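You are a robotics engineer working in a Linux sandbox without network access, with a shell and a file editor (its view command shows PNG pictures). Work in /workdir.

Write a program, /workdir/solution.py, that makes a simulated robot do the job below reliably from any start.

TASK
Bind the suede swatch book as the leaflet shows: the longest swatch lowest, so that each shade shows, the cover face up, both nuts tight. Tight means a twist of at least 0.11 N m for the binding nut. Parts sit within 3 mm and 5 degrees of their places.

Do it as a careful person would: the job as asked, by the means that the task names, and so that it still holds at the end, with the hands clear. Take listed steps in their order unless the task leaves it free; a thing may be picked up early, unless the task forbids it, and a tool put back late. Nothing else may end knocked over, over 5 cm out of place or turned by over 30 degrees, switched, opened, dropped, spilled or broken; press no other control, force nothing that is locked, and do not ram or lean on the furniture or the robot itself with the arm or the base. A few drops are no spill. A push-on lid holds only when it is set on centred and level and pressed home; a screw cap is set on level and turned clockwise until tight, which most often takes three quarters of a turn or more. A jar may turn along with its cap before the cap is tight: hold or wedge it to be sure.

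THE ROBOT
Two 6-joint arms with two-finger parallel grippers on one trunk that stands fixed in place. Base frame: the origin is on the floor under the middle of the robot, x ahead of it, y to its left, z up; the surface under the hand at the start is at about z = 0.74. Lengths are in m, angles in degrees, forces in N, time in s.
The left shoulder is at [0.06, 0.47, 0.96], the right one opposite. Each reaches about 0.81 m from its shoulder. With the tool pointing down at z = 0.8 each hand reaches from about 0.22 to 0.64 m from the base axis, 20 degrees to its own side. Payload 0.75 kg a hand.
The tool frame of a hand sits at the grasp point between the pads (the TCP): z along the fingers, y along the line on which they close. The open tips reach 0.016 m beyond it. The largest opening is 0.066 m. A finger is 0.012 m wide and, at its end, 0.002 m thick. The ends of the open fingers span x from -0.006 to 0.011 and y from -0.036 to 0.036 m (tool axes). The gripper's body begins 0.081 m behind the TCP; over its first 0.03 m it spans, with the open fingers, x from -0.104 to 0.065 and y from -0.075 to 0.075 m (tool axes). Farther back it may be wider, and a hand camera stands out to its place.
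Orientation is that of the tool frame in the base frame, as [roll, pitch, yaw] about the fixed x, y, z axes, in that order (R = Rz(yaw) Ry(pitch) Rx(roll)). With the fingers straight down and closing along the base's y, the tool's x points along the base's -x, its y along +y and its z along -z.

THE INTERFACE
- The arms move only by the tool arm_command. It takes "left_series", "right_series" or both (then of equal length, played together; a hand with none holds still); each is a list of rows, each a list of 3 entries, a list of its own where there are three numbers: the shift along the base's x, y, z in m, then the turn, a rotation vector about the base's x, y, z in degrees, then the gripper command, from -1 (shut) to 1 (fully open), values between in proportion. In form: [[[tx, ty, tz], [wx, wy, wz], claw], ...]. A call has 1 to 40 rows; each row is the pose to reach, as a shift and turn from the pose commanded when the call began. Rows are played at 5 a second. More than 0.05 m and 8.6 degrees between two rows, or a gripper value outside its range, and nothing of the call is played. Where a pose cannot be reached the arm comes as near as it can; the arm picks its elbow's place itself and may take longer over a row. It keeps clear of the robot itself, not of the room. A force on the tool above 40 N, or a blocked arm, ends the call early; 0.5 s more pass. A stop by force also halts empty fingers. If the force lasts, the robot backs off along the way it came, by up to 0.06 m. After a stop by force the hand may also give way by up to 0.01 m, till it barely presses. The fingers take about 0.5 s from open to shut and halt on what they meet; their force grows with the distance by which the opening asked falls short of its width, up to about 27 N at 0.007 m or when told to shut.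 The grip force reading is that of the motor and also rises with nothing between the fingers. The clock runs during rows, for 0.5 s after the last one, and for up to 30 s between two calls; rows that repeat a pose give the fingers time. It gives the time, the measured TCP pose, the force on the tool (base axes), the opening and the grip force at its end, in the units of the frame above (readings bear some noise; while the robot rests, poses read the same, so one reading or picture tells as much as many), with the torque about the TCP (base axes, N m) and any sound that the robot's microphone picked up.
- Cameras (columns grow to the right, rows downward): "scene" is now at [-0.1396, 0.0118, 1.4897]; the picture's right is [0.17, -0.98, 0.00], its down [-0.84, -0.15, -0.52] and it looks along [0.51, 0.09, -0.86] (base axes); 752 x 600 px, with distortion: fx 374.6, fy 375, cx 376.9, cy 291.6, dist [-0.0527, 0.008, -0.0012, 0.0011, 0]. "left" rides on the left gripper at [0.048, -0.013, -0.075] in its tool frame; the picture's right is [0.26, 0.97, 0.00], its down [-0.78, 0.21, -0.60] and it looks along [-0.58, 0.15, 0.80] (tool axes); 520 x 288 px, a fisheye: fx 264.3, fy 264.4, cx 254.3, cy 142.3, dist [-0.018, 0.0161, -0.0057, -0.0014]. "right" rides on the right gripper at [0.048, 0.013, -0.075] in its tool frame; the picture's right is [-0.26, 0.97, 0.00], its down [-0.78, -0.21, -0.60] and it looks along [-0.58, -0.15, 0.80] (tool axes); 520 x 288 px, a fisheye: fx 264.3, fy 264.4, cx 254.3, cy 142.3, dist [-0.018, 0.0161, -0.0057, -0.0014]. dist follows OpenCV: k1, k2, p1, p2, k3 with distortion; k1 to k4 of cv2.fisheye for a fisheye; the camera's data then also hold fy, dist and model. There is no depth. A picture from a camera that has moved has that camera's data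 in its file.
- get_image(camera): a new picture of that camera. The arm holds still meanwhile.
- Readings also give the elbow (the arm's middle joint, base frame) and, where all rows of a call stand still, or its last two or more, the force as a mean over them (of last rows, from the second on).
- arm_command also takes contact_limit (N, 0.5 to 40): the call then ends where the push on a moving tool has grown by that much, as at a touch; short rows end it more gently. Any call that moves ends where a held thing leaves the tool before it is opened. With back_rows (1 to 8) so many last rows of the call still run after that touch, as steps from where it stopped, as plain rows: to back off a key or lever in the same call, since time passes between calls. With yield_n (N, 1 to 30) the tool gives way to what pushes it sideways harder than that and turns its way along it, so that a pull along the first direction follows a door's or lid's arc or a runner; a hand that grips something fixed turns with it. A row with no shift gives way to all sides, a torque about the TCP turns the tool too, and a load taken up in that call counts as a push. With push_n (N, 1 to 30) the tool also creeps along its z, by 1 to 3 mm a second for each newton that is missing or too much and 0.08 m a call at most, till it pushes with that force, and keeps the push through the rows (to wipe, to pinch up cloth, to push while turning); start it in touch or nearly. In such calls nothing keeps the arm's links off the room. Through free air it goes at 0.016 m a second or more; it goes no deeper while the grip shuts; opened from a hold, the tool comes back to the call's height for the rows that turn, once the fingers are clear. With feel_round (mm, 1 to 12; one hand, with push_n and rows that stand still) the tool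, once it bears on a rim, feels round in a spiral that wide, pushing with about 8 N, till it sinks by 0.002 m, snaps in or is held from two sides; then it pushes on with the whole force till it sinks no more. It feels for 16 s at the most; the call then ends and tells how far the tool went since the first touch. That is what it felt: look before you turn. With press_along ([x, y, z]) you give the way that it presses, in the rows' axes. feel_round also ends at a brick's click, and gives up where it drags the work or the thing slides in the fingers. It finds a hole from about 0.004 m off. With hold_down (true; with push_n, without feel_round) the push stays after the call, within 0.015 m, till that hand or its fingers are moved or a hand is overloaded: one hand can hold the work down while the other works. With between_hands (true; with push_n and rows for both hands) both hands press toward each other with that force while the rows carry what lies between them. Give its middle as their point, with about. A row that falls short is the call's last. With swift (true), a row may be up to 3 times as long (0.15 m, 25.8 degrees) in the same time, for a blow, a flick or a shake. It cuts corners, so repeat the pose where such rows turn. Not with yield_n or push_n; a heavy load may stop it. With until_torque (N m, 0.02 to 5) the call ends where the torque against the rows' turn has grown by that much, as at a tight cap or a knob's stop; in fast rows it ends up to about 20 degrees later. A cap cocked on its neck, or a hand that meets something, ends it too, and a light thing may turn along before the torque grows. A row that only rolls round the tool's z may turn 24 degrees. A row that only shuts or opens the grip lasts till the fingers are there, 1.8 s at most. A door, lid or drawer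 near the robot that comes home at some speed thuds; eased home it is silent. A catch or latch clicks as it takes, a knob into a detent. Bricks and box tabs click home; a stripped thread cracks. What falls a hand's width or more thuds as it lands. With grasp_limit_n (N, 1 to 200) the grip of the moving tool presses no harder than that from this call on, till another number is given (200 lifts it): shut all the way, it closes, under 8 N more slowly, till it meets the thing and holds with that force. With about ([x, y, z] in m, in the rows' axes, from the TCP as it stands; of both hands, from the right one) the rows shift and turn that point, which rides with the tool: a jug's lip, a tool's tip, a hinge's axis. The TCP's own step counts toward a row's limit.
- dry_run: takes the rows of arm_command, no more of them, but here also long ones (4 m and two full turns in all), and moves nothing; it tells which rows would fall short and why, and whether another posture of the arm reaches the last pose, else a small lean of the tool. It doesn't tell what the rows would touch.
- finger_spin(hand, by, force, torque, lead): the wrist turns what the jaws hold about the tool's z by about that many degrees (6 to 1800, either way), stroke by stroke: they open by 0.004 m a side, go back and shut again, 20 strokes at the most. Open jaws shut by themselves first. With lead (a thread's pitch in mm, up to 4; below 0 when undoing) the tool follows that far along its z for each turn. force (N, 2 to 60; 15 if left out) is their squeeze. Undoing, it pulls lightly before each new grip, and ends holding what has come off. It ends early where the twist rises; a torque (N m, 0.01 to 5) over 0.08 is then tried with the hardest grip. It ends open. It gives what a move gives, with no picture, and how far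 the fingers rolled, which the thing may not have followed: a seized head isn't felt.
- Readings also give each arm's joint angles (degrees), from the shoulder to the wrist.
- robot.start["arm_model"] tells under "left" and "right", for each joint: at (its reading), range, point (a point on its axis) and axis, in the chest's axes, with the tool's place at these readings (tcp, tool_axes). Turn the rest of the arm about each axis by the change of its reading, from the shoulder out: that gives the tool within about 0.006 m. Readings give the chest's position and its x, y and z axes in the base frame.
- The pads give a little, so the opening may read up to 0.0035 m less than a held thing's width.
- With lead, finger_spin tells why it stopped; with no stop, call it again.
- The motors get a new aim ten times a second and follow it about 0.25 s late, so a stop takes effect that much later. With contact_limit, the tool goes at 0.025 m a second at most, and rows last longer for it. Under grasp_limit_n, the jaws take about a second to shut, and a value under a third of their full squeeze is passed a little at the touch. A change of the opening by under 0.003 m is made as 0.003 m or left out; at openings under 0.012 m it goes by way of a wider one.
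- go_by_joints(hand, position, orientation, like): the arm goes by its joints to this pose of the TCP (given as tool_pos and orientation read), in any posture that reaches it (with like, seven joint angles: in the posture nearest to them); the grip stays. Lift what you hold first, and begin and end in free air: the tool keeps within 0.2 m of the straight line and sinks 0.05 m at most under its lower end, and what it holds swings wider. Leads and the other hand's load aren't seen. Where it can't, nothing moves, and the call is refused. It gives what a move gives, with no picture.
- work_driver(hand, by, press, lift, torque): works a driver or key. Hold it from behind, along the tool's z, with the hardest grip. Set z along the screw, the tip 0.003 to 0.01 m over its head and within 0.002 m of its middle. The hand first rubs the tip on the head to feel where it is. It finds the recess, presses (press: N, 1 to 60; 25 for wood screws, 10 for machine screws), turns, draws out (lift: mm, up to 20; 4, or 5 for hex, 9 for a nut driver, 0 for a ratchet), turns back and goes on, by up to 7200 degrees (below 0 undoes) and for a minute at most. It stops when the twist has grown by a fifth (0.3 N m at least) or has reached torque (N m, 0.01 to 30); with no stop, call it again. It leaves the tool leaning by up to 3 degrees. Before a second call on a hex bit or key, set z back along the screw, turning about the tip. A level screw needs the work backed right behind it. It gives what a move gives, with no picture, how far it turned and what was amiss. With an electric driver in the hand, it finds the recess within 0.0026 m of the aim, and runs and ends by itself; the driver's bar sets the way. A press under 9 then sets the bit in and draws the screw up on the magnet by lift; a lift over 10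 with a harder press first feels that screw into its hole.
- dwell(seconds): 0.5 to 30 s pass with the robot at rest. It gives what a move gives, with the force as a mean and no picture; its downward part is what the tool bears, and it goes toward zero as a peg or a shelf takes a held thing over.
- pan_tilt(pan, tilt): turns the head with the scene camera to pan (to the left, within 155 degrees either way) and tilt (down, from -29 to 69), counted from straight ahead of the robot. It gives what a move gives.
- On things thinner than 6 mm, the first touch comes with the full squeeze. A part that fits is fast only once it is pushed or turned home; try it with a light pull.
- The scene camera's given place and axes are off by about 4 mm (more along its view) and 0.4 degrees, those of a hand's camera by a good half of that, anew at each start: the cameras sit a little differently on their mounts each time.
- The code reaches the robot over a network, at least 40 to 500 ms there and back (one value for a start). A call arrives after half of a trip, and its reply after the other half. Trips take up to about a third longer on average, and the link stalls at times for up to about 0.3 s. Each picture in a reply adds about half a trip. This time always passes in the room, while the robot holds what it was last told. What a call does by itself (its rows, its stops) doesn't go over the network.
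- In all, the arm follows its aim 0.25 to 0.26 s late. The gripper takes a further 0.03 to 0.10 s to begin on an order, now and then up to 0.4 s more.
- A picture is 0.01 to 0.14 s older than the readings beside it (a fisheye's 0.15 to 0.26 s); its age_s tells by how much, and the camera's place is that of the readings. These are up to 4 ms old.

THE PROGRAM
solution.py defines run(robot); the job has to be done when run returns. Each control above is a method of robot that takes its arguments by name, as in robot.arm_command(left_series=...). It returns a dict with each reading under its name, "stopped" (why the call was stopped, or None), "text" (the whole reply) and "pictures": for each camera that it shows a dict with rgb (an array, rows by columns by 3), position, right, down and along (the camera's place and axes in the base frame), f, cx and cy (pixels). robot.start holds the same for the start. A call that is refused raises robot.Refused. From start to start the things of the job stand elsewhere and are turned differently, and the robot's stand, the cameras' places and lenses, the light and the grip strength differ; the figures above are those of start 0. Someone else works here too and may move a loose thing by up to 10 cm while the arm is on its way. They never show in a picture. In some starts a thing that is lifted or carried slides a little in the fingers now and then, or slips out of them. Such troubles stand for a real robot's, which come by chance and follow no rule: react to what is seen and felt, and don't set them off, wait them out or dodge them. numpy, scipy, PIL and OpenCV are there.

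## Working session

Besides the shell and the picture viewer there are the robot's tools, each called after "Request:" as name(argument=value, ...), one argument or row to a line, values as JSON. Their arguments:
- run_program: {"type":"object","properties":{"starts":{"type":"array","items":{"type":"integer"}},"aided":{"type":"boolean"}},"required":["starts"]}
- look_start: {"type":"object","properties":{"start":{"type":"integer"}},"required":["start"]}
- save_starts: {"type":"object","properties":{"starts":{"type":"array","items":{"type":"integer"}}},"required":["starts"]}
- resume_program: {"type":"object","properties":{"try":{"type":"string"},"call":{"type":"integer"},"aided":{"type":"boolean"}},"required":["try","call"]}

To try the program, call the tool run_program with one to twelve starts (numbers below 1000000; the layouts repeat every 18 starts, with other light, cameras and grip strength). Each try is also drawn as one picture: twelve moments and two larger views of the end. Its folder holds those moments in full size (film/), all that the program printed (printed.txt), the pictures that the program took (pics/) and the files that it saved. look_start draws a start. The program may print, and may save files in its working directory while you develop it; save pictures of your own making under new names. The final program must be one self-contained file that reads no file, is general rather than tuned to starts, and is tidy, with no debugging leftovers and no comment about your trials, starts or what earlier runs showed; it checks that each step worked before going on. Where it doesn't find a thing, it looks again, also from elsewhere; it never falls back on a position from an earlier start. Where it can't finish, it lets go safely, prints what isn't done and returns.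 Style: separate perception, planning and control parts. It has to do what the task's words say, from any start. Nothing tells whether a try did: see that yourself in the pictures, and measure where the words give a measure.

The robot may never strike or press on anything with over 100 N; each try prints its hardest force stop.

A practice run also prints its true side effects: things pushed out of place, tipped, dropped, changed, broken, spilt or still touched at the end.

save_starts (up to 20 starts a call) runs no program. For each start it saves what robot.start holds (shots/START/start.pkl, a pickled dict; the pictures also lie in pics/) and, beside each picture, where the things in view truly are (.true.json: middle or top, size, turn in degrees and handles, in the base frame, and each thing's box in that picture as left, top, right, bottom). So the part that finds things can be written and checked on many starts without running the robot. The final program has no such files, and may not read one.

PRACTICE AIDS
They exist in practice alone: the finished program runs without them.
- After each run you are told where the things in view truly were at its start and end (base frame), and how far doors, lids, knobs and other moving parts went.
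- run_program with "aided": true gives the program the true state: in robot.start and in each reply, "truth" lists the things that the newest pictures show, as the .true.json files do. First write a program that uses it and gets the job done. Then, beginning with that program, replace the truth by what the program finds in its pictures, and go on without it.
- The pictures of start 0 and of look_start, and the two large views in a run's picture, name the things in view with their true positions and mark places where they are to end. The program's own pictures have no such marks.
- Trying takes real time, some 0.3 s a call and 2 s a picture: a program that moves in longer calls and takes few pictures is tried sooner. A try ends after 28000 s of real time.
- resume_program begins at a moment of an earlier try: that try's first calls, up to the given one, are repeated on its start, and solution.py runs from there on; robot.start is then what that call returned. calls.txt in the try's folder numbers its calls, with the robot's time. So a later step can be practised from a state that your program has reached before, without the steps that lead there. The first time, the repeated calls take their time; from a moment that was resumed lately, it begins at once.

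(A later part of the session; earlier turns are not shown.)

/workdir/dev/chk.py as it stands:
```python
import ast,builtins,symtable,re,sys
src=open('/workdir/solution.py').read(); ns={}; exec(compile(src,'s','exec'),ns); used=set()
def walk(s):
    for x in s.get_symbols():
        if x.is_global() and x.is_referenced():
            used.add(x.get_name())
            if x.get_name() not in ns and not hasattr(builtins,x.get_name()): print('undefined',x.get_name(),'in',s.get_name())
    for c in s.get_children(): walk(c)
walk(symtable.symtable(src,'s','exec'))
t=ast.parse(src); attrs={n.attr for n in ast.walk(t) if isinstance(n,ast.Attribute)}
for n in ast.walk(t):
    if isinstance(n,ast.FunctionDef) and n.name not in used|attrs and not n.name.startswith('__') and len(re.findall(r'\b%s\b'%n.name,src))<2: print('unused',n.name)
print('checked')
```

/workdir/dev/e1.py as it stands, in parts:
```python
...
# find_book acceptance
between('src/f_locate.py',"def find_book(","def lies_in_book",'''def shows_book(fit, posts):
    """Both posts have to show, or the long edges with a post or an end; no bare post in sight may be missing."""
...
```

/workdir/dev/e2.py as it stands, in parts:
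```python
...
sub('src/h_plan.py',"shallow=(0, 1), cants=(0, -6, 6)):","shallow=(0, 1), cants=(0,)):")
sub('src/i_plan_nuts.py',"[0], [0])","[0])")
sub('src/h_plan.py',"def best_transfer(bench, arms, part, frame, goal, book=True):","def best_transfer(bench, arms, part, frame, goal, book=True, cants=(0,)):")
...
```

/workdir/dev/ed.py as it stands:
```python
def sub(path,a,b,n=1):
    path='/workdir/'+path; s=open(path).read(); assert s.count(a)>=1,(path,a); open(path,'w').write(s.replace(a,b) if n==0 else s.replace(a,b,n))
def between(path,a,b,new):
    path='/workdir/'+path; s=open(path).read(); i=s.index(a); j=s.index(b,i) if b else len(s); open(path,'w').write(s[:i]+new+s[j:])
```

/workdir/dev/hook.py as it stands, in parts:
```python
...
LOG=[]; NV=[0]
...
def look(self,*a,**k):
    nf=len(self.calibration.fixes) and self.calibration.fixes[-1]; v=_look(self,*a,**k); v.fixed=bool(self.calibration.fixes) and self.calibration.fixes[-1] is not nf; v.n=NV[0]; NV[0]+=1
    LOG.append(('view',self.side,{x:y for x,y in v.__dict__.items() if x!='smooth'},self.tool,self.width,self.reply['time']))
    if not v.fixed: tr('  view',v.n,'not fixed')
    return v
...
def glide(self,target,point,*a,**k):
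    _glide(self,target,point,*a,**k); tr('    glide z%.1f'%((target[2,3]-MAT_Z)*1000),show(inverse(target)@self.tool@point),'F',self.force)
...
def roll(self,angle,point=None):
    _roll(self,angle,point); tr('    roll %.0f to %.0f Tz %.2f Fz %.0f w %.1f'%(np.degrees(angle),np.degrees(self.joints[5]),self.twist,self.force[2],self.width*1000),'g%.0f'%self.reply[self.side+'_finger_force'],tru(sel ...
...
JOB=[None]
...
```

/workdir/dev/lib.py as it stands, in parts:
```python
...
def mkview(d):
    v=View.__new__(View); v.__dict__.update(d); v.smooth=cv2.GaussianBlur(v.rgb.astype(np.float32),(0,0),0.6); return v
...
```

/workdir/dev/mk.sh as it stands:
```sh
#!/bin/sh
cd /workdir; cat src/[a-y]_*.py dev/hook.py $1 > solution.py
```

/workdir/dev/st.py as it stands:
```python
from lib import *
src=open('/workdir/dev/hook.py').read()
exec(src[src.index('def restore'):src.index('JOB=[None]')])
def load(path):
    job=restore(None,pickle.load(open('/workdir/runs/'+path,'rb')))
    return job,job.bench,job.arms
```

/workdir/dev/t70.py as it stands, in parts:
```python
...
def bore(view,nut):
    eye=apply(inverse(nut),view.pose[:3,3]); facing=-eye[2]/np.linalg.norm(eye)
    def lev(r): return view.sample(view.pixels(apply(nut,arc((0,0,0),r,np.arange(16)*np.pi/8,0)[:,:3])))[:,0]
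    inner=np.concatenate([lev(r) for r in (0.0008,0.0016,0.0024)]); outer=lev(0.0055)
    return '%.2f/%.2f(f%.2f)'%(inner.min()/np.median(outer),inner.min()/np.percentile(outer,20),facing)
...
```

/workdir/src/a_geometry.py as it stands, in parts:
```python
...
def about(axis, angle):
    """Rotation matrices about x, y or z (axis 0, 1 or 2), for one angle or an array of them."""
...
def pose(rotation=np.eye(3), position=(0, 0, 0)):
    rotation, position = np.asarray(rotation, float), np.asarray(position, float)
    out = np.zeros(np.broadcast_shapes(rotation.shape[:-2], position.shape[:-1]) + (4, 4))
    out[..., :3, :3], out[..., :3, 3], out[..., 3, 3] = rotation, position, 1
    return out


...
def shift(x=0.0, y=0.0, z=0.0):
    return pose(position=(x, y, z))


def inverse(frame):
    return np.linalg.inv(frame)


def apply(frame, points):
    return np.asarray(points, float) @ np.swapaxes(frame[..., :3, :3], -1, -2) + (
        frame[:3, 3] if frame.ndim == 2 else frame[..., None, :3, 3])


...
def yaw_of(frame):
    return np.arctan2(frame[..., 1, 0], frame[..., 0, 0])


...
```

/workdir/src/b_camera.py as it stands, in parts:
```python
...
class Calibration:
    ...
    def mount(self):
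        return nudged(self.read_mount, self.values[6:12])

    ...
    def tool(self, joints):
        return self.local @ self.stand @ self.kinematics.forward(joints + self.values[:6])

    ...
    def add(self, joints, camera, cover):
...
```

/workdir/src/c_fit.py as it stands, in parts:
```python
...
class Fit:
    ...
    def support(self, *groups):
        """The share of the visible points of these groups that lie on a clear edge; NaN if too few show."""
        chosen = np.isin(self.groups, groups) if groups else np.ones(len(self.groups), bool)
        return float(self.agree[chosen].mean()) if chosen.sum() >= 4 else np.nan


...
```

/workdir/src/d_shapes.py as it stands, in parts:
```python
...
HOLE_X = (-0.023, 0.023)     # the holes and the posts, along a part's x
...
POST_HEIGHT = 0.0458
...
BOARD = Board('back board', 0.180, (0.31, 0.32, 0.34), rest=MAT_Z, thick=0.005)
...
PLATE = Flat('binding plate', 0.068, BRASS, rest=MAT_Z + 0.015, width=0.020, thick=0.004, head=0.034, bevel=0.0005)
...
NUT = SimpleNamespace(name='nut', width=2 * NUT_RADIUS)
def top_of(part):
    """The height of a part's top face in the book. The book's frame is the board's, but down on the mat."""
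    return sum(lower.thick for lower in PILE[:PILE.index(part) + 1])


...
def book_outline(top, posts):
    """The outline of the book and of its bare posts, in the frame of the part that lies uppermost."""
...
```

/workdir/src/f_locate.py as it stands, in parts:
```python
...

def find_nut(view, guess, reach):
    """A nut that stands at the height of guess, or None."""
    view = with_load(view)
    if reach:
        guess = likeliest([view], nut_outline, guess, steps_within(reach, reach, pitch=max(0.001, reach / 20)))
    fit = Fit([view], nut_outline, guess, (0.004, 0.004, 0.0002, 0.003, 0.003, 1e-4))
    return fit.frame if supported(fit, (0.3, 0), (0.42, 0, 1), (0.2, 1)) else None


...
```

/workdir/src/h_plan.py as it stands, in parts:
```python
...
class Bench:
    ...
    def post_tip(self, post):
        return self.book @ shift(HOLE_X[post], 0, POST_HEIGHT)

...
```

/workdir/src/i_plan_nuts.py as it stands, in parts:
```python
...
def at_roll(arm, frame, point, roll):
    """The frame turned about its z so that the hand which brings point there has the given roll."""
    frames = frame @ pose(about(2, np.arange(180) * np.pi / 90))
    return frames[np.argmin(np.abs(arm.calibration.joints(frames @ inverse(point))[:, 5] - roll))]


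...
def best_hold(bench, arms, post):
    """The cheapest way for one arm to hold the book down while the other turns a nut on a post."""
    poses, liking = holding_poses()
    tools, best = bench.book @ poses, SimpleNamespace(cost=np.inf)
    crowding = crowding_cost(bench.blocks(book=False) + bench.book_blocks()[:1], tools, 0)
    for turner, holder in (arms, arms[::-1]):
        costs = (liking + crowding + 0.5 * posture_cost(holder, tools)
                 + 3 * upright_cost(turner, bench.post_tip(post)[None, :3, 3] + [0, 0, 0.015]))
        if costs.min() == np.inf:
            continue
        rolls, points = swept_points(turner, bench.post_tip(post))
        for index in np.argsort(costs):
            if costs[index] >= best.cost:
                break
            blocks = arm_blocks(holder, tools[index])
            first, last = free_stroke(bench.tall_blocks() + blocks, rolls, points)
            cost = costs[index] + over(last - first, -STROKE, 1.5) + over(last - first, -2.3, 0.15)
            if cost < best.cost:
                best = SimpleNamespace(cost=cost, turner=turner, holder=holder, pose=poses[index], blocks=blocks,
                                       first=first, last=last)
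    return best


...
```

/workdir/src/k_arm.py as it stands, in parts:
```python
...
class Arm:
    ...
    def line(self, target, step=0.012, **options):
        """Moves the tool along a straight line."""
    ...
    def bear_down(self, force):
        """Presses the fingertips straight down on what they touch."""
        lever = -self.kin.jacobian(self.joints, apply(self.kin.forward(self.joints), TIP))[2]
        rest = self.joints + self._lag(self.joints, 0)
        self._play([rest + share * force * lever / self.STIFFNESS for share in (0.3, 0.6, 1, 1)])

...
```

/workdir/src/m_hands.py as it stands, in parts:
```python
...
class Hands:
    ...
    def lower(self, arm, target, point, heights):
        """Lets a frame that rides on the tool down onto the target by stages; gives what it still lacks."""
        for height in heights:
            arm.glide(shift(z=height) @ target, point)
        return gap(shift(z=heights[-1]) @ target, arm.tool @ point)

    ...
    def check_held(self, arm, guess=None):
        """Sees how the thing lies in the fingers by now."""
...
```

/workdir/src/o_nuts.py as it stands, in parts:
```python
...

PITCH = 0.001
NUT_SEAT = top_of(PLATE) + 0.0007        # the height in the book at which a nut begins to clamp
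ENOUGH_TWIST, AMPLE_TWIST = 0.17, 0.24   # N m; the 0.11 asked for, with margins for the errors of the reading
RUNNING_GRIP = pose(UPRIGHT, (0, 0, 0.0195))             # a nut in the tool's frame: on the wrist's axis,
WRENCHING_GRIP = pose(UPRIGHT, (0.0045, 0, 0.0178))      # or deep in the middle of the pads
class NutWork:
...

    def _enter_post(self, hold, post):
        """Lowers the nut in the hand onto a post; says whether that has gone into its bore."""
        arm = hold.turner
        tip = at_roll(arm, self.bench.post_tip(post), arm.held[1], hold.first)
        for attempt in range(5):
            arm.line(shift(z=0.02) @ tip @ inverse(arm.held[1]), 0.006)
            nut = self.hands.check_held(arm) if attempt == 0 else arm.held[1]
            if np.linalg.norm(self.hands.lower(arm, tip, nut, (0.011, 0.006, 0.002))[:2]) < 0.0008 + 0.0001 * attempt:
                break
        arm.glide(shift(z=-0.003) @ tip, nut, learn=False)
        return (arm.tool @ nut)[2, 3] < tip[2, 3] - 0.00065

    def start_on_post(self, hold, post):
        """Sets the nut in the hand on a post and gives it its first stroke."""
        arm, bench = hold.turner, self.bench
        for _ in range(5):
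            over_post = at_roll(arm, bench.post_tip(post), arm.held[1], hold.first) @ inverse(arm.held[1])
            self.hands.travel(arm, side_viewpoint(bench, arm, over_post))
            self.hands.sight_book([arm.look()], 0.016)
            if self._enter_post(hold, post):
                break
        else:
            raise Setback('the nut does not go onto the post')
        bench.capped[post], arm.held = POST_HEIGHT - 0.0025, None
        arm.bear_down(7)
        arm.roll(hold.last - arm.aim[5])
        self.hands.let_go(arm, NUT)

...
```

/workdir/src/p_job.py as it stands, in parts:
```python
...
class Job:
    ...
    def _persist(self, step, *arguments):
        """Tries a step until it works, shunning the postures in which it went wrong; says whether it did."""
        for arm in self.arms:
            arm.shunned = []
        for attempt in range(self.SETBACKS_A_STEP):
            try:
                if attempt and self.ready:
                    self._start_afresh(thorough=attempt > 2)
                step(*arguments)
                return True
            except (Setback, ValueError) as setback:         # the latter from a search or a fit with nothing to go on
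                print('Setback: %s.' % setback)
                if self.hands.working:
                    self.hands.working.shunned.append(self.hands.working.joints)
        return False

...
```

```bash
cd /workdir && cat > /tmp/e3.py <<'E'
import sys; sys.path.insert(0,'/workdir/dev')
from ed import *
sub('src/f_locate.py','def find_nut(view, guess, reach):','''def book_hangs(view, book, post, lift):
    """Whether the closed book is seen lifted by so much at a post, with its tail on the mat, rather than lying."""
    tip, tilt = shift(HOLE_X[post], 0, POST_HEIGHT), pose(about(1, lift / (BOARD.tail - HOLE_X[post])))
    lying, hanging = (Fit([view], book_outline(PLATE, ()), frame @ shift(z=top_of(PLATE)),
                          (0.002, 0.002, 0.001, 0.01, 0.02, 0.03), (5, 4, 3, 2, 2))
                      for frame in (book, shift(z=lift) @ book @ tip @ tilt @ inverse(tip)))
    return hanging.support() > lying.support()


def find_nut(view, guess, reach):''')
between('src/o_nuts.py','    def _enter_post(','    def start_on_post','''    def _check_slide(self, arm):
        """Looks at the nut in an upright hand. What seems a shift toward the camera is mostly a slide downward."""
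        before, nut = arm.held[1], self.hands.check_held(arm)
        eye = apply(inverse(nut), arm.calibration.mount[:3, 3])
        seeming = (inverse(before) @ nut)[:2, 3] @ eye[:2] / (eye[:2] @ eye[:2])
        arm.held = NUT, nut @ shift(*-0.75 * seeming * eye)

    def _press_on(self, arm, tip):
        """Pushes the nut in the hand lightly down on a post's tip; gives how far it has sunk below that."""
        arm.glide(shift(z=-0.003) @ tip, arm.held[1], learn=False)
        return (tip - arm.tool @ arm.held[1])[2, 3]

    def _enter_post(self, hold, post):
        """Lowers the nut in the hand onto a post; says whether that has gone into its bore."""
        arm = hold.turner
        tip = at_roll(arm, self.bench.post_tip(post), arm.held[1], hold.first)
        for attempt in range(5):
            arm.line(shift(z=HOVER) @ tip @ inverse(arm.held[1]), 0.006)
            if attempt == 0:
                self._check_slide(arm)
            miss = self.hands.lower(arm, tip, arm.held[1], (0.011, 0.006, 0.002))
            if np.linalg.norm(miss[:2]) < 0.0008 + 0.0001 * attempt:
                break
        if self._press_on(arm, tip) > LEAD_IN / 2:
            return True
        arm.line(shift(z=HOVER) @ tip @ inverse(arm.held[1]), 0.004)
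        caught = book_hangs(arm.look(), self.bench.book, post, HOVER + LEAD_IN)
        if caught:
            self._press_on(arm, tip)
        return caught

''')
sub('src/o_nuts.py','''PITCH = 0.001
''','''PITCH = 0.001
LEAD_IN = 0.0019                         # so far a nut sinks onto its post before the thread begins
HOVER = 0.02                             # so high over the post it's lined up
''')
sub('src/i_plan_nuts.py','            if cost < best.cost:\n                best = SimpleNamespace(cost=cost, turner','            if cost < best.cost and first - last > 0.7:\n                best = SimpleNamespace(cost=cost, turner')
sub('src/p_job.py','''except (Setback, ValueError) as setback:         # the latter from a search or a fit with nothing to go on''','''except (Setback, ValueError, ArithmeticError) as setback:       # or from a fit with nothing to go on''')
E
python /tmp/e3.py && cd dev && cat > t85.py <<'E'
from lib import *
cases=pickle.load(open('/tmp/nutcases.pkl','rb')); res=[]; S=[]
_F=Fit
class Fit(_F):
    def __init__(s,*a): _F.__init__(s,*a); S.append(s.support())
for c in cases:
    V=c['V']
    for t in c['tries']:
        if t['over'] is None or t['side'] is None or c['B'].get(t['side']) is None: continue
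        v=mkview(V[t['over']][2]); book=c['B'][t['side']]; post=int(apply(inverse(book),V[t['over']][3][:3,3])[0]>0)
        h=book_hangs(v,book,post,.022); res.append((h,*S[-2:]))
r=np.array(res,float); print(len(r),r[:,0].sum(),np.percentile(r[:,1],[0,5,50]),np.percentile(r[:,2],[50,95,100]),np.percentile(r[:,1]-r[:,2],[0,5,50]))
E
python t85.py
```

```text
Traceback (most recent call last):
  File "/workdir/dev/t85.py", line 12, in <module>
    r=np.array(res,float); print(len(r),r[:,0].sum(),np.percentile(r[:,1],[0,5,50]),np.percentile(r[:,2],[50,95,100]),np.percentile(r[:,1]-r[:,2],[0,5,50]))
                                                                   ~^^^^^
IndexError: index 1 is out of bounds for axis 1 with size 1
```

```bash
cd /workdir/dev && sed -i 's/^for c in cases:/import lib; lib.Fit=Fit\nfor c in cases:/' t85.py && python t85.py
```

```text
140 0.0 [ 0.50  0.57  0.71] [ 0.26  0.41  0.48] [ 0.19  0.28  0.44]
```

```bash
cd /workdir && cat > dev/x21.py <<'E'
DONE=set(); POST=[None]
_ep=NutWork._enter_post
def ep(self,hold,post): POST[0]=post; return _ep(self,hold,post)
NutWork._enter_post=ep
_po=NutWork._press_on
def po(self,arm,tip):
    d=_po(self,arm,tip); print('   post',POST[0],'depth %.1f'%(d*1000),'nut in hand',arm.held[1][:3,3]*1000)
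    if d>LEAD_IN/2 and POST[0] not in DONE:
        DONE.add(POST[0])
        if POST[0]==0 or int(tip[0,3]*1e5)%2:
            arm.bear_down(7); arm.roll(np.radians(-100),arm.held[1]); tip[:3,:3]=about(2,yaw_of(arm.tool@arm.held[1])); print('   -- turned, and called shallow')
        else: print('   -- called shallow')
        return 0.0
    return d
NutWork._press_on=po
_bh=book_hangs
def book_hangs(view,book,post,lift):
    r=_bh(view,book,post,lift); a=JOB[0].hands.working; LOG.append(('hangs',view.n,book,post,r))
    print('   hangs',r,'v%d'%view.n,[(round(t['centre'][2]*1000),t.get('tilt')) for t in a.reply.get('truth') or [] if t['name']=='binding plate']); return r
E
dev/mk.sh dev/x21.py && python dev/chk.py; awk 'length>120' src/*.py
```

```text
unused sg
unused restore
checked
```

Request:
run_program(
  starts=[222,227,233,236,239,208],
  aided=true,
)

```text
start 222: the program ran to its end; ended at 1282 s after 673 calls; force stops 0; side effects: none; picture: runs/065_start222/film.png
truly, at the start (base frame, m): back board middle [0.405, 0.059, 0.763], turned -128.0 degrees; brown swatch middle [0.459, -0.203, 0.758], turned -91.0 degrees; red swatch middle [0.413, 0.275, 0.758], turned -86.0 degrees; orange swatch middle [0.309, -0.2, 0.758], turned -91.0 degrees; beige swatch middle [0.563, 0.285, 0.758], turned -86.0 degrees; green swatch middle [0.338, 0.27, 0.758], turned -86.0 degrees; blue swatch middle [0.534, -0.204, 0.758], turned -91.0 degrees; grey swatch middle [0.488, 0.28, 0.758], turned -86.0 degrees; front cover middle [0.384, -0.202, 0.758], turned -91.0 degrees; binding plate middle [0.531, 0.026, 0.757], turned -91.0 degrees; binding nut middle [0.652, 0.276, 0.746], turned 60.0 degrees; binding nut middle [0.479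, 0.177, 0.746], turned 116.0 degrees; swatch rack middle [0.421, -0.202, 0.748], turned -91.0 degrees; swatch rack middle [0.45, 0.278, 0.748], turned -86.0 degrees; plate rest middle [0.531, 0.026, 0.747], turned -91.0 degrees; swatch book leaflet middle [0.679, 0.02, 0.885], turned -90.0 degrees
truly, at the end (base frame, m): back board middle [0.337, 0.028, 0.763], turned -86.0 degrees; brown swatch middle [0.338, 0.029, 0.748], turned -85.0 degrees; red swatch middle [0.337, 0.036, 0.751], turned -85.0 degrees; orange swatch middle [0.337, 0.042, 0.754], turned -85.0 degrees; beige swatch middle [0.336, 0.047, 0.758], turned -86.0 degrees; green swatch middle [0.336, 0.053, 0.761], turned -86.0 degrees; blue swatch middle [0.336, 0.059, 0.765], turned -86.0 degrees; grey swatch middle [0.335, 0.065, 0.768], turned -86.0 degrees; front cover middle [0.335, 0.071, 0.771], turned -86.0 degrees; binding plate middle [0.334, 0.081, 0.775], turned -86.0 degrees; binding nut middle [0.652, 0.276, 0.746], turned 60.0 degrees; binding nut middle [0.332, 0.103, 0.789], turned -99.0 degrees; brass type middle [0.392, 0.504, 0.763], turned -90.0 degrees; brass letter middle [0.392, 0.452, 0.763], turned -90.0 degrees; brass type middle [0.392, 0.556, 0.763], turned -90.0 degrees; brass type middle [0.392, 0.608, 0.763], turned -90.0 degrees
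Setback: the right arm did not finish its move: stopped in row 5 (right hand): the held thing left the tool; the commanded pose is now the measured one.
  at t=509.2
   post 0 depth 2.1 nut in hand [ 2.4  0.3 18.0]
   -- turned, and called shallow
   hangs False v115 [(787, 5)]
Setback: the book is not where it was.
  at t=822.1
Setback: the left arm did not finish its move: stopped in row 26 (left hand): the held thing left the tool; the commanded pose is now the measured one.
  at t=828.7
Setback: the book is not where it was.
  at t=924.3
Setback: the book is not where it was.
  at t=992.5
Setback: the book is not where it was.
  at t=1060.5
Setback: the book is not where it was.
  at t=1128.9
Setback: the book is not where it was.
  at t=1197.4
Setback: the book is not where it was.
Not done: the nut on post 1 is not tight; the nut on post 2 is not tight.

start 227: the program ran to its end; ended at 1860 s after 1098 calls; force stops 0; side effects: none; picture: runs/065_start227/film.png
truly, at the start (base frame, m): back board middle [0.373, 0.152, 0.763], turned 55.0 degrees; brown swatch middle [0.463, -0.108, 0.758], turned -87.0 degrees; red swatch middle [0.403, 0.374, 0.758], turned -83.0 degrees; orange swatch middle [0.313, -0.115, 0.758], turned -87.0 degrees; beige swatch middle [0.552, 0.391, 0.758], turned -83.0 degrees; green swatch middle [0.329, 0.365, 0.758], turned -83.0 degrees; blue swatch middle [0.538, -0.105, 0.758], turned -87.0 degrees; grey swatch middle [0.478, 0.382, 0.758], turned -83.0 degrees; front cover middle [0.388, -0.111, 0.758], turned -87.0 degrees; binding plate middle [0.528, 0.212, 0.757], turned -90.0 degrees; binding nut middle [0.372, 0.017, 0.746], turned 153.0 degrees; binding nut middle [0.513, 0.085, 0.746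], turned -162.0 degrees; swatch rack middle [0.44, 0.378, 0.748], turned -83.0 degrees; plate rest middle [0.528, 0.212, 0.747], turned -90.0 degrees; knurled nut middle [0.448, 0.552, 0.754], turned 90.0 degrees; brass letter middle [0.392, 0.552, 0.763], turned -90.0 degrees
truly, at the end (base frame, m): back board middle [0.343, 0.087, 0.763], turned -99.0 degrees; brown swatch middle [0.344, 0.088, 0.748], turned -98.0 degrees; red swatch middle [0.345, 0.095, 0.751], turned -98.0 degrees; orange swatch middle [0.345, 0.101, 0.755], turned -99.0 degrees; beige swatch middle [0.346, 0.107, 0.758], turned -99.0 degrees; green swatch middle [0.347, 0.113, 0.762], turned -99.0 degrees; blue swatch middle [0.348, 0.119, 0.765], turned -99.0 degrees; grey swatch middle [0.348, 0.125, 0.769], turned -99.0 degrees; front cover middle [0.349, 0.131, 0.772], turned -99.0 degrees; binding plate middle [0.351, 0.14, 0.776], turned -99.0 degrees; binding nut middle [0.348, 0.116, 0.784], turned 70.0 degrees; binding nut middle [0.355, 0.162, 0.784], turned -133.0 degrees; brass letter middle [0.392, 0.552, 0.763], turned -90.0 degrees; brass type middle [0.392, 0.604, 0.763], turned -90.0 degrees; knurled nut middle [0.448, 0.552, 0.754], turned 90.0 degrees; swatch rack middle [0.44, 0.378, 0.748], turned -83.0 degrees
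Setback: the beige swatch is not seen in the book.
  at t=321.4
Setback: the binding plate is not seen in the book.
  at t=681.6
   post 0 depth 0.0 nut in hand [ 1.3 -0.3 20.2]
   hangs False v135 [(775, 0)]
   post 0 depth 1.1 nut in hand [ 1.6 -0.5 22.3]
   -- turned, and called shallow
   hangs True v138 [(789, 5)]
   post 0 depth 0.5 nut in hand [ 1.6 -0.5 22.3]
Setback: the book is not where it was.
  at t=1239.0
Setback: the book is not where it was.
  at t=1370.2
   post 1 depth 2.2 nut in hand [ 0.6  0.2 17.3]
   -- called shallow
   hangs False v188 [(776, 0)]
   post 1 depth 1.2 nut in hand [ 0.4 -0.1 16.1]
The book is bound and both nuts are tight.

start 233: the program ran to its end; ended at 1522 s after 941 calls; force stops 0; side effects: none; picture: runs/065_start233/film.png
truly, at the start (base frame, m): back board middle [0.432, 0.119, 0.763], turned 75.0 degrees; brown swatch middle [0.481, -0.157, 0.758], turned -99.0 degrees; red swatch middle [0.391, 0.366, 0.758], turned -92.0 degrees; orange swatch middle [0.333, -0.132, 0.758], turned -99.0 degrees; beige swatch middle [0.541, 0.36, 0.758], turned -92.0 degrees; green swatch middle [0.316, 0.369, 0.758], turned -92.0 degrees; blue swatch middle [0.555, -0.169, 0.758], turned -99.0 degrees; grey swatch middle [0.466, 0.363, 0.758], turned -92.0 degrees; front cover middle [0.407, -0.145, 0.758], turned -99.0 degrees; binding plate middle [0.555, 0.105, 0.757], turned -90.0 degrees; binding nut middle [0.332, 0.189, 0.746], turned -80.0 degrees; binding nut middle [0.296, 0.063, 0.746], turned 123.0 degrees; swatch rack middle [0.444, -0.151, 0.748], turned -99.0 degrees; swatch rack middle [0.429, 0.364, 0.748], turned -92.0 degrees; plate rest middle [0.555, 0.105, 0.747], turned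 -90.0 degrees; swatch book leaflet middle [0.679, 0.12, 0.885], turned -90.0 degrees
truly, at the end (base frame, m): back board middle [0.447, 0.074, 0.763], turned -101.0 degrees; brown swatch middle [0.449, 0.075, 0.748], turned -100.0 degrees; red swatch middle [0.449, 0.082, 0.751], turned -101.0 degrees; orange swatch middle [0.45, 0.087, 0.755], turned -101.0 degrees; beige swatch middle [0.451, 0.093, 0.758], turned -101.0 degrees; green swatch middle [0.453, 0.099, 0.762], turned -101.0 degrees; blue swatch middle [0.453, 0.105, 0.765], turned -101.0 degrees; grey swatch middle [0.454, 0.111, 0.769], turned -101.0 degrees; front cover middle [0.456, 0.118, 0.772], turned -101.0 degrees; binding plate middle [0.457, 0.127, 0.776], turned -101.0 degrees; binding nut middle [0.462, 0.149, 0.784], turned 130.0 degrees; binding nut middle [0.453, 0.104, 0.784], turned 113.0 degrees; brass letter middle [0.392, 0.552, 0.763], turned -90.0 degrees; brass type middle [0.392, 0.604, 0.763], turned -90.0 degrees; knurled nut middle [0.448, 0.552, 0.754], turned 90.0 degrees; brass type middle [0.392, 0.656, 0.763], turned -90.0 degrees
   post 0 depth 2.0 nut in hand [ 2.1 -0.5 19.2]
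   -- turned, and called shallow
   hangs False v111 [(787, 5)]
Setback: the book is not where it was.
  at t=733.8
   post 0 depth 2.3 nut in hand [ 1.0 -0.6 20.4]
   post 1 depth 2.4 nut in hand [ 1.3 -0.5 17.5]
   -- turned, and called shallow
   hangs True v149 [(784, 3)]
   post 1 depth 2.0 nut in hand [ 1.3 -0.5 17.5]
The book is bound and both nuts are tight.

start 236: the program ran to its end; ended at 1254 s after 680 calls; force stops 0; side effects: none; picture: runs/065_start236/film.png
truly, at the start (base frame, m): back board middle [0.354, 0.109, 0.763], turned -102.0 degrees; brown swatch middle [0.467, -0.094, 0.758], turned -89.0 degrees; red swatch middle [0.383, 0.343, 0.758], turned -71.0 degrees; orange swatch middle [0.317, -0.097, 0.758], turned -89.0 degrees; beige swatch middle [0.525, 0.392, 0.758], turned -71.0 degrees; green swatch middle [0.312, 0.319, 0.758], turned -71.0 degrees; blue swatch middle [0.542, -0.092, 0.758], turned -89.0 degrees; grey swatch middle [0.454, 0.368, 0.758], turned -71.0 degrees; front cover middle [0.392, -0.095, 0.758], turned -89.0 degrees; binding plate middle [0.528, 0.146, 0.757], turned -89.0 degrees; binding nut middle [0.438, 0.128, 0.746], turned -137.0 degrees; binding nut middle [0.613, -0.146, 0.746], turned -29.0 degrees; swatch rack middle [0.429, -0.095, 0.748], turned -89.0 degrees; plate rest middle [0.528, 0.146, 0.747], turned -89.0 degrees; swatch rack middle [0.419, 0.355, 0.748], turned -71.0 degrees; swatch book leaflet middle [0.661, 0.175, 0.885], turned -90.0 degrees
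truly, at the end (base frame, m): back board middle [0.267, 0.157, 0.763], turned -158.0 degrees; brown swatch middle [0.269, 0.157, 0.748], turned -157.0 degrees; red swatch middle [0.275, 0.159, 0.751], turned -157.0 degrees; orange swatch middle [0.28, 0.162, 0.754], turned -158.0 degrees; beige swatch middle [0.285, 0.165, 0.758], turned -158.0 degrees; green swatch middle [0.291, 0.167, 0.761], turned -158.0 degrees; blue swatch middle [0.296, 0.17, 0.765], turned -158.0 degrees; grey swatch middle [0.302, 0.171, 0.768], turned -158.0 degrees; front cover middle [0.307, 0.174, 0.771], turned -158.0 degrees; binding plate middle [0.316, 0.177, 0.775], turned -158.0 degrees; binding nut middle [0.337, 0.186, 0.789], turned 35.0 degrees; binding nut middle [0.613, -0.146, 0.746], turned -29.0 degrees; brass letter middle [0.392, 0.552, 0.763], turned -90.0 degrees; brass type middle [0.392, 0.604, 0.763], turned -90.0 degrees; knurled nut middle [0.448, 0.552, 0.754], turned 90.0 degrees; brass type middle [0.392, 0.656, 0.763], turned -90.0 degrees
Setback: the left arm did not finish its move: stopped in row 6 (left hand): the held thing left the tool; the commanded pose is now the measured one.
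  at t=305.8
   post 0 depth 0.8 nut in hand [ 3.1  0.1 18.2]
   hangs False v126 [(775, 0)]
   post 0 depth 0.1 nut in hand [ 3.3  0.0 19.6]
   hangs False v129 [(775, 0)]
   post 0 depth 2.0 nut in hand [ 3.3  0.1 19.3]
   -- turned, and called shallow
   hangs False v132 [(788, 5)]
Setback: the book is not where it was.
  at t=856.7
Setback: the left arm did not finish its move: stopped in row 26 (left hand): the held thing left the tool; the commanded pose is now the measured one.
  at t=863.6
Setback: the book is out of reach.
  at t=935.7
Setback: the book is out of reach.
  at t=997.2
Setback: the book is out of reach.
  at t=1058.6
Setback: the book is out of reach.
  at t=1121.5
Setback: the book is out of reach.
  at t=1184.8
Setback: the book is out of reach.
Not done: the nut on post 1 is not tight; the nut on post 2 is not tight.

start 239: the program ran to its end; ended at 1396 s after 613 calls; force stops 1, the hardest at 40 N; side effects: none; picture: runs/065_start239/film.png
truly, at the start (base frame, m): back board middle [0.355, 0.082, 0.763], turned -57.0 degrees; brown swatch middle [0.451, -0.132, 0.758], turned -88.0 degrees; red swatch middle [0.382, 0.383, 0.758], turned -119.0 degrees; orange swatch middle [0.301, -0.137, 0.758], turned -88.0 degrees; beige swatch middle [0.513, 0.31, 0.758], turned -119.0 degrees; green swatch middle [0.317, 0.42, 0.758], turned -119.0 degrees; blue swatch middle [0.526, -0.129, 0.758], turned -88.0 degrees; grey swatch middle [0.448, 0.347, 0.758], turned -119.0 degrees; front cover middle [0.376, -0.135, 0.758], turned -88.0 degrees; binding plate middle [0.541, 0.066, 0.757], turned -85.0 degrees; binding nut middle [0.345, 0.205, 0.746], turned 68.0 degrees; binding nut middle [0.478, 0.029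, 0.746], turned -33.0 degrees; swatch rack middle [0.413, -0.133, 0.748], turned -88.0 degrees; swatch rack middle [0.415, 0.365, 0.748], turned -119.0 degrees; plate rest middle [0.541, 0.066, 0.747], turned -85.0 degrees; swatch book leaflet middle [0.672, 0.102, 0.885], turned -88.0 degrees
truly, at the end (base frame, m): back board middle [0.239, 0.127, 0.763], turned 153.0 degrees; brown swatch middle [0.24, 0.126, 0.748], turned 153.0 degrees; red swatch middle [0.245, 0.123, 0.751], turned 154.0 degrees; orange swatch middle [0.251, 0.121, 0.754], turned 154.0 degrees; beige swatch middle [0.256, 0.118, 0.758], turned 154.0 degrees; green swatch middle [0.262, 0.115, 0.761], turned 153.0 degrees; blue swatch middle [0.267, 0.112, 0.765], turned 153.0 degrees; grey swatch middle [0.272, 0.11, 0.768], turned 153.0 degrees; front cover middle [0.277, 0.107, 0.771], turned 153.0 degrees; binding plate middle [0.285, 0.103, 0.775], turned 153.0 degrees; binding nut middle [0.307, 0.092, 0.79], turned 35.0 degrees; binding nut middle [0.477, 0.03, 0.746], turned -33.0 degrees; brass letter middle [0.392, 0.552, 0.763], turned -90.0 degrees; brass type middle [0.392, 0.604, 0.763], turned -90.0 degrees; swatch rack middle [0.415, 0.365, 0.748], turned -119.0 degrees; knurled nut middle [0.448, 0.552, 0.754], turned 90.0 degrees
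Setback: the left arm did not finish its move: stopped in row 11 (left hand): the held thing left the tool; the commanded pose is now the measured one.
  at t=415.2
   post 0 depth 2.4 nut in hand [ 0.4 -0.2 18.0]
   -- turned, and called shallow
   hangs False v112 [(787, 5)]
Setback: the book is not where it was.
  at t=885.9
Setback: the left arm did not finish its move: stopped in row 23 (left hand): the force on the tool passed its limit at 40 N (the readings are from after the stop); the commanded pose is now the measured one.
  at t=908.5
Setback: the book is out of reach.
  at t=998.0
Setback: the book is out of reach.
  at t=1075.2
Setback: the book is out of reach.
  at t=1150.4
Setback: the book is out of reach.
  at t=1228.0
Setback: the book is out of reach.
  at t=1309.0
Setback: the book is out of reach.
Not done: the nut on post 1 is not tight; the nut on post 2 is not tight.

start 208: the program ran to its end; ended at 1834 s after 912 calls; force stops 0; side effects: none; picture: runs/065_start208/film.png
truly, at the start (base frame, m): back board middle [0.398, 0.123, 0.763], turned -86.0 degrees; brown swatch middle [0.466, -0.096, 0.758], turned -88.0 degrees; red swatch middle [0.402, 0.381, 0.758], turned -69.0 degrees; orange swatch middle [0.316, -0.1, 0.758], turned -88.0 degrees; beige swatch middle [0.542, 0.433, 0.758], turned -69.0 degrees; green swatch middle [0.332, 0.354, 0.758], turned -69.0 degrees; blue swatch middle [0.541, -0.093, 0.758], turned -88.0 degrees; grey swatch middle [0.472, 0.407, 0.758], turned -69.0 degrees; front cover middle [0.391, -0.098, 0.758], turned -88.0 degrees; binding plate middle [0.472, 0.136, 0.757], turned -97.0 degrees; binding nut middle [0.652, -0.171, 0.746], turned -130.0 degrees; binding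 nut middle [0.302, 0.156, 0.746], turned -77.0 degrees; swatch rack middle [0.429, -0.097, 0.748], turned -88.0 degrees; plate rest middle [0.472, 0.136, 0.747], turned -97.0 degrees; swatch rack middle [0.437, 0.394, 0.748], turned -69.0 degrees; swatch book leaflet middle [0.672, 0.129, 0.885], turned -90.0 degrees
truly, at the end (base frame, m): back board middle [0.457, 0.096, 0.775], turned -110.0 degrees; brown swatch middle [0.458, 0.099, 0.76], turned -110.0 degrees; red swatch middle [0.459, 0.104, 0.764], turned -110.0 degrees; orange swatch middle [0.462, 0.109, 0.768], turned -109.0 degrees; beige swatch middle [0.464, 0.114, 0.772], turned -109.0 degrees; green swatch middle [0.466, 0.12, 0.776], turned -110.0 degrees; blue swatch middle [0.468, 0.125, 0.781], turned -109.0 degrees; grey swatch middle [0.47, 0.13, 0.785], turned -110.0 degrees; front cover middle [0.472, 0.135, 0.789], turned -110.0 degrees; binding plate middle [0.475, 0.143, 0.794], turned -110.0 degrees; binding nut middle [0.652, -0.171, 0.746], turned -130.0 degrees; binding nut middle [0.338, 0.144, 0.746], turned -99.0 degrees; brass letter middle [0.392, 0.552, 0.763], turned -90.0 degrees; brass type middle [0.392, 0.604, 0.763], turned -90.0 degrees; knurled nut middle [0.448, 0.552, 0.754], turned 90.0 degrees; swatch rack middle [0.437, 0.394, 0.748], turned -69.0 degrees
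Setback: the left arm did not finish its move: stopped in row 6 (left hand): the held thing left the tool; the commanded pose is now the measured one.
  at t=341.2
Setback: the left arm did not finish its move: stopped in row 5 (left hand): the held thing left the tool; the commanded pose is now the measured one.
  at t=419.4
Setback: the left arm did not finish its move: stopped in row 8 (left hand): the held thing left the tool; the commanded pose is now the measured one.
  at t=698.4
   post 0 depth 0.0 nut in hand [ 1.2 -0.3 18.2]
   hangs False v144 [(775, 0)]
   post 0 depth 2.5 nut in hand [ 1.2 -0.4 18.3]
   -- turned, and called shallow
   hangs False v147 [(788, 5)]
Setback: the book is not where it was.
  at t=949.0
Setback: the book is not where it was.
  at t=1099.7
Setback: the book is not where it was.
  at t=1250.1
Setback: the right hand does not rest on the book.
  at t=1374.7
Setback: the right hand does not rest on the book.
  at t=1475.7
Setback: the right hand does not rest on the book.
  at t=1576.0
Setback: the right hand does not rest on the book.
  at t=1676.2
Setback: the book is not where it was.
Not done: the nut on post 1 is not tight; the nut on post 2 is not tight.
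```

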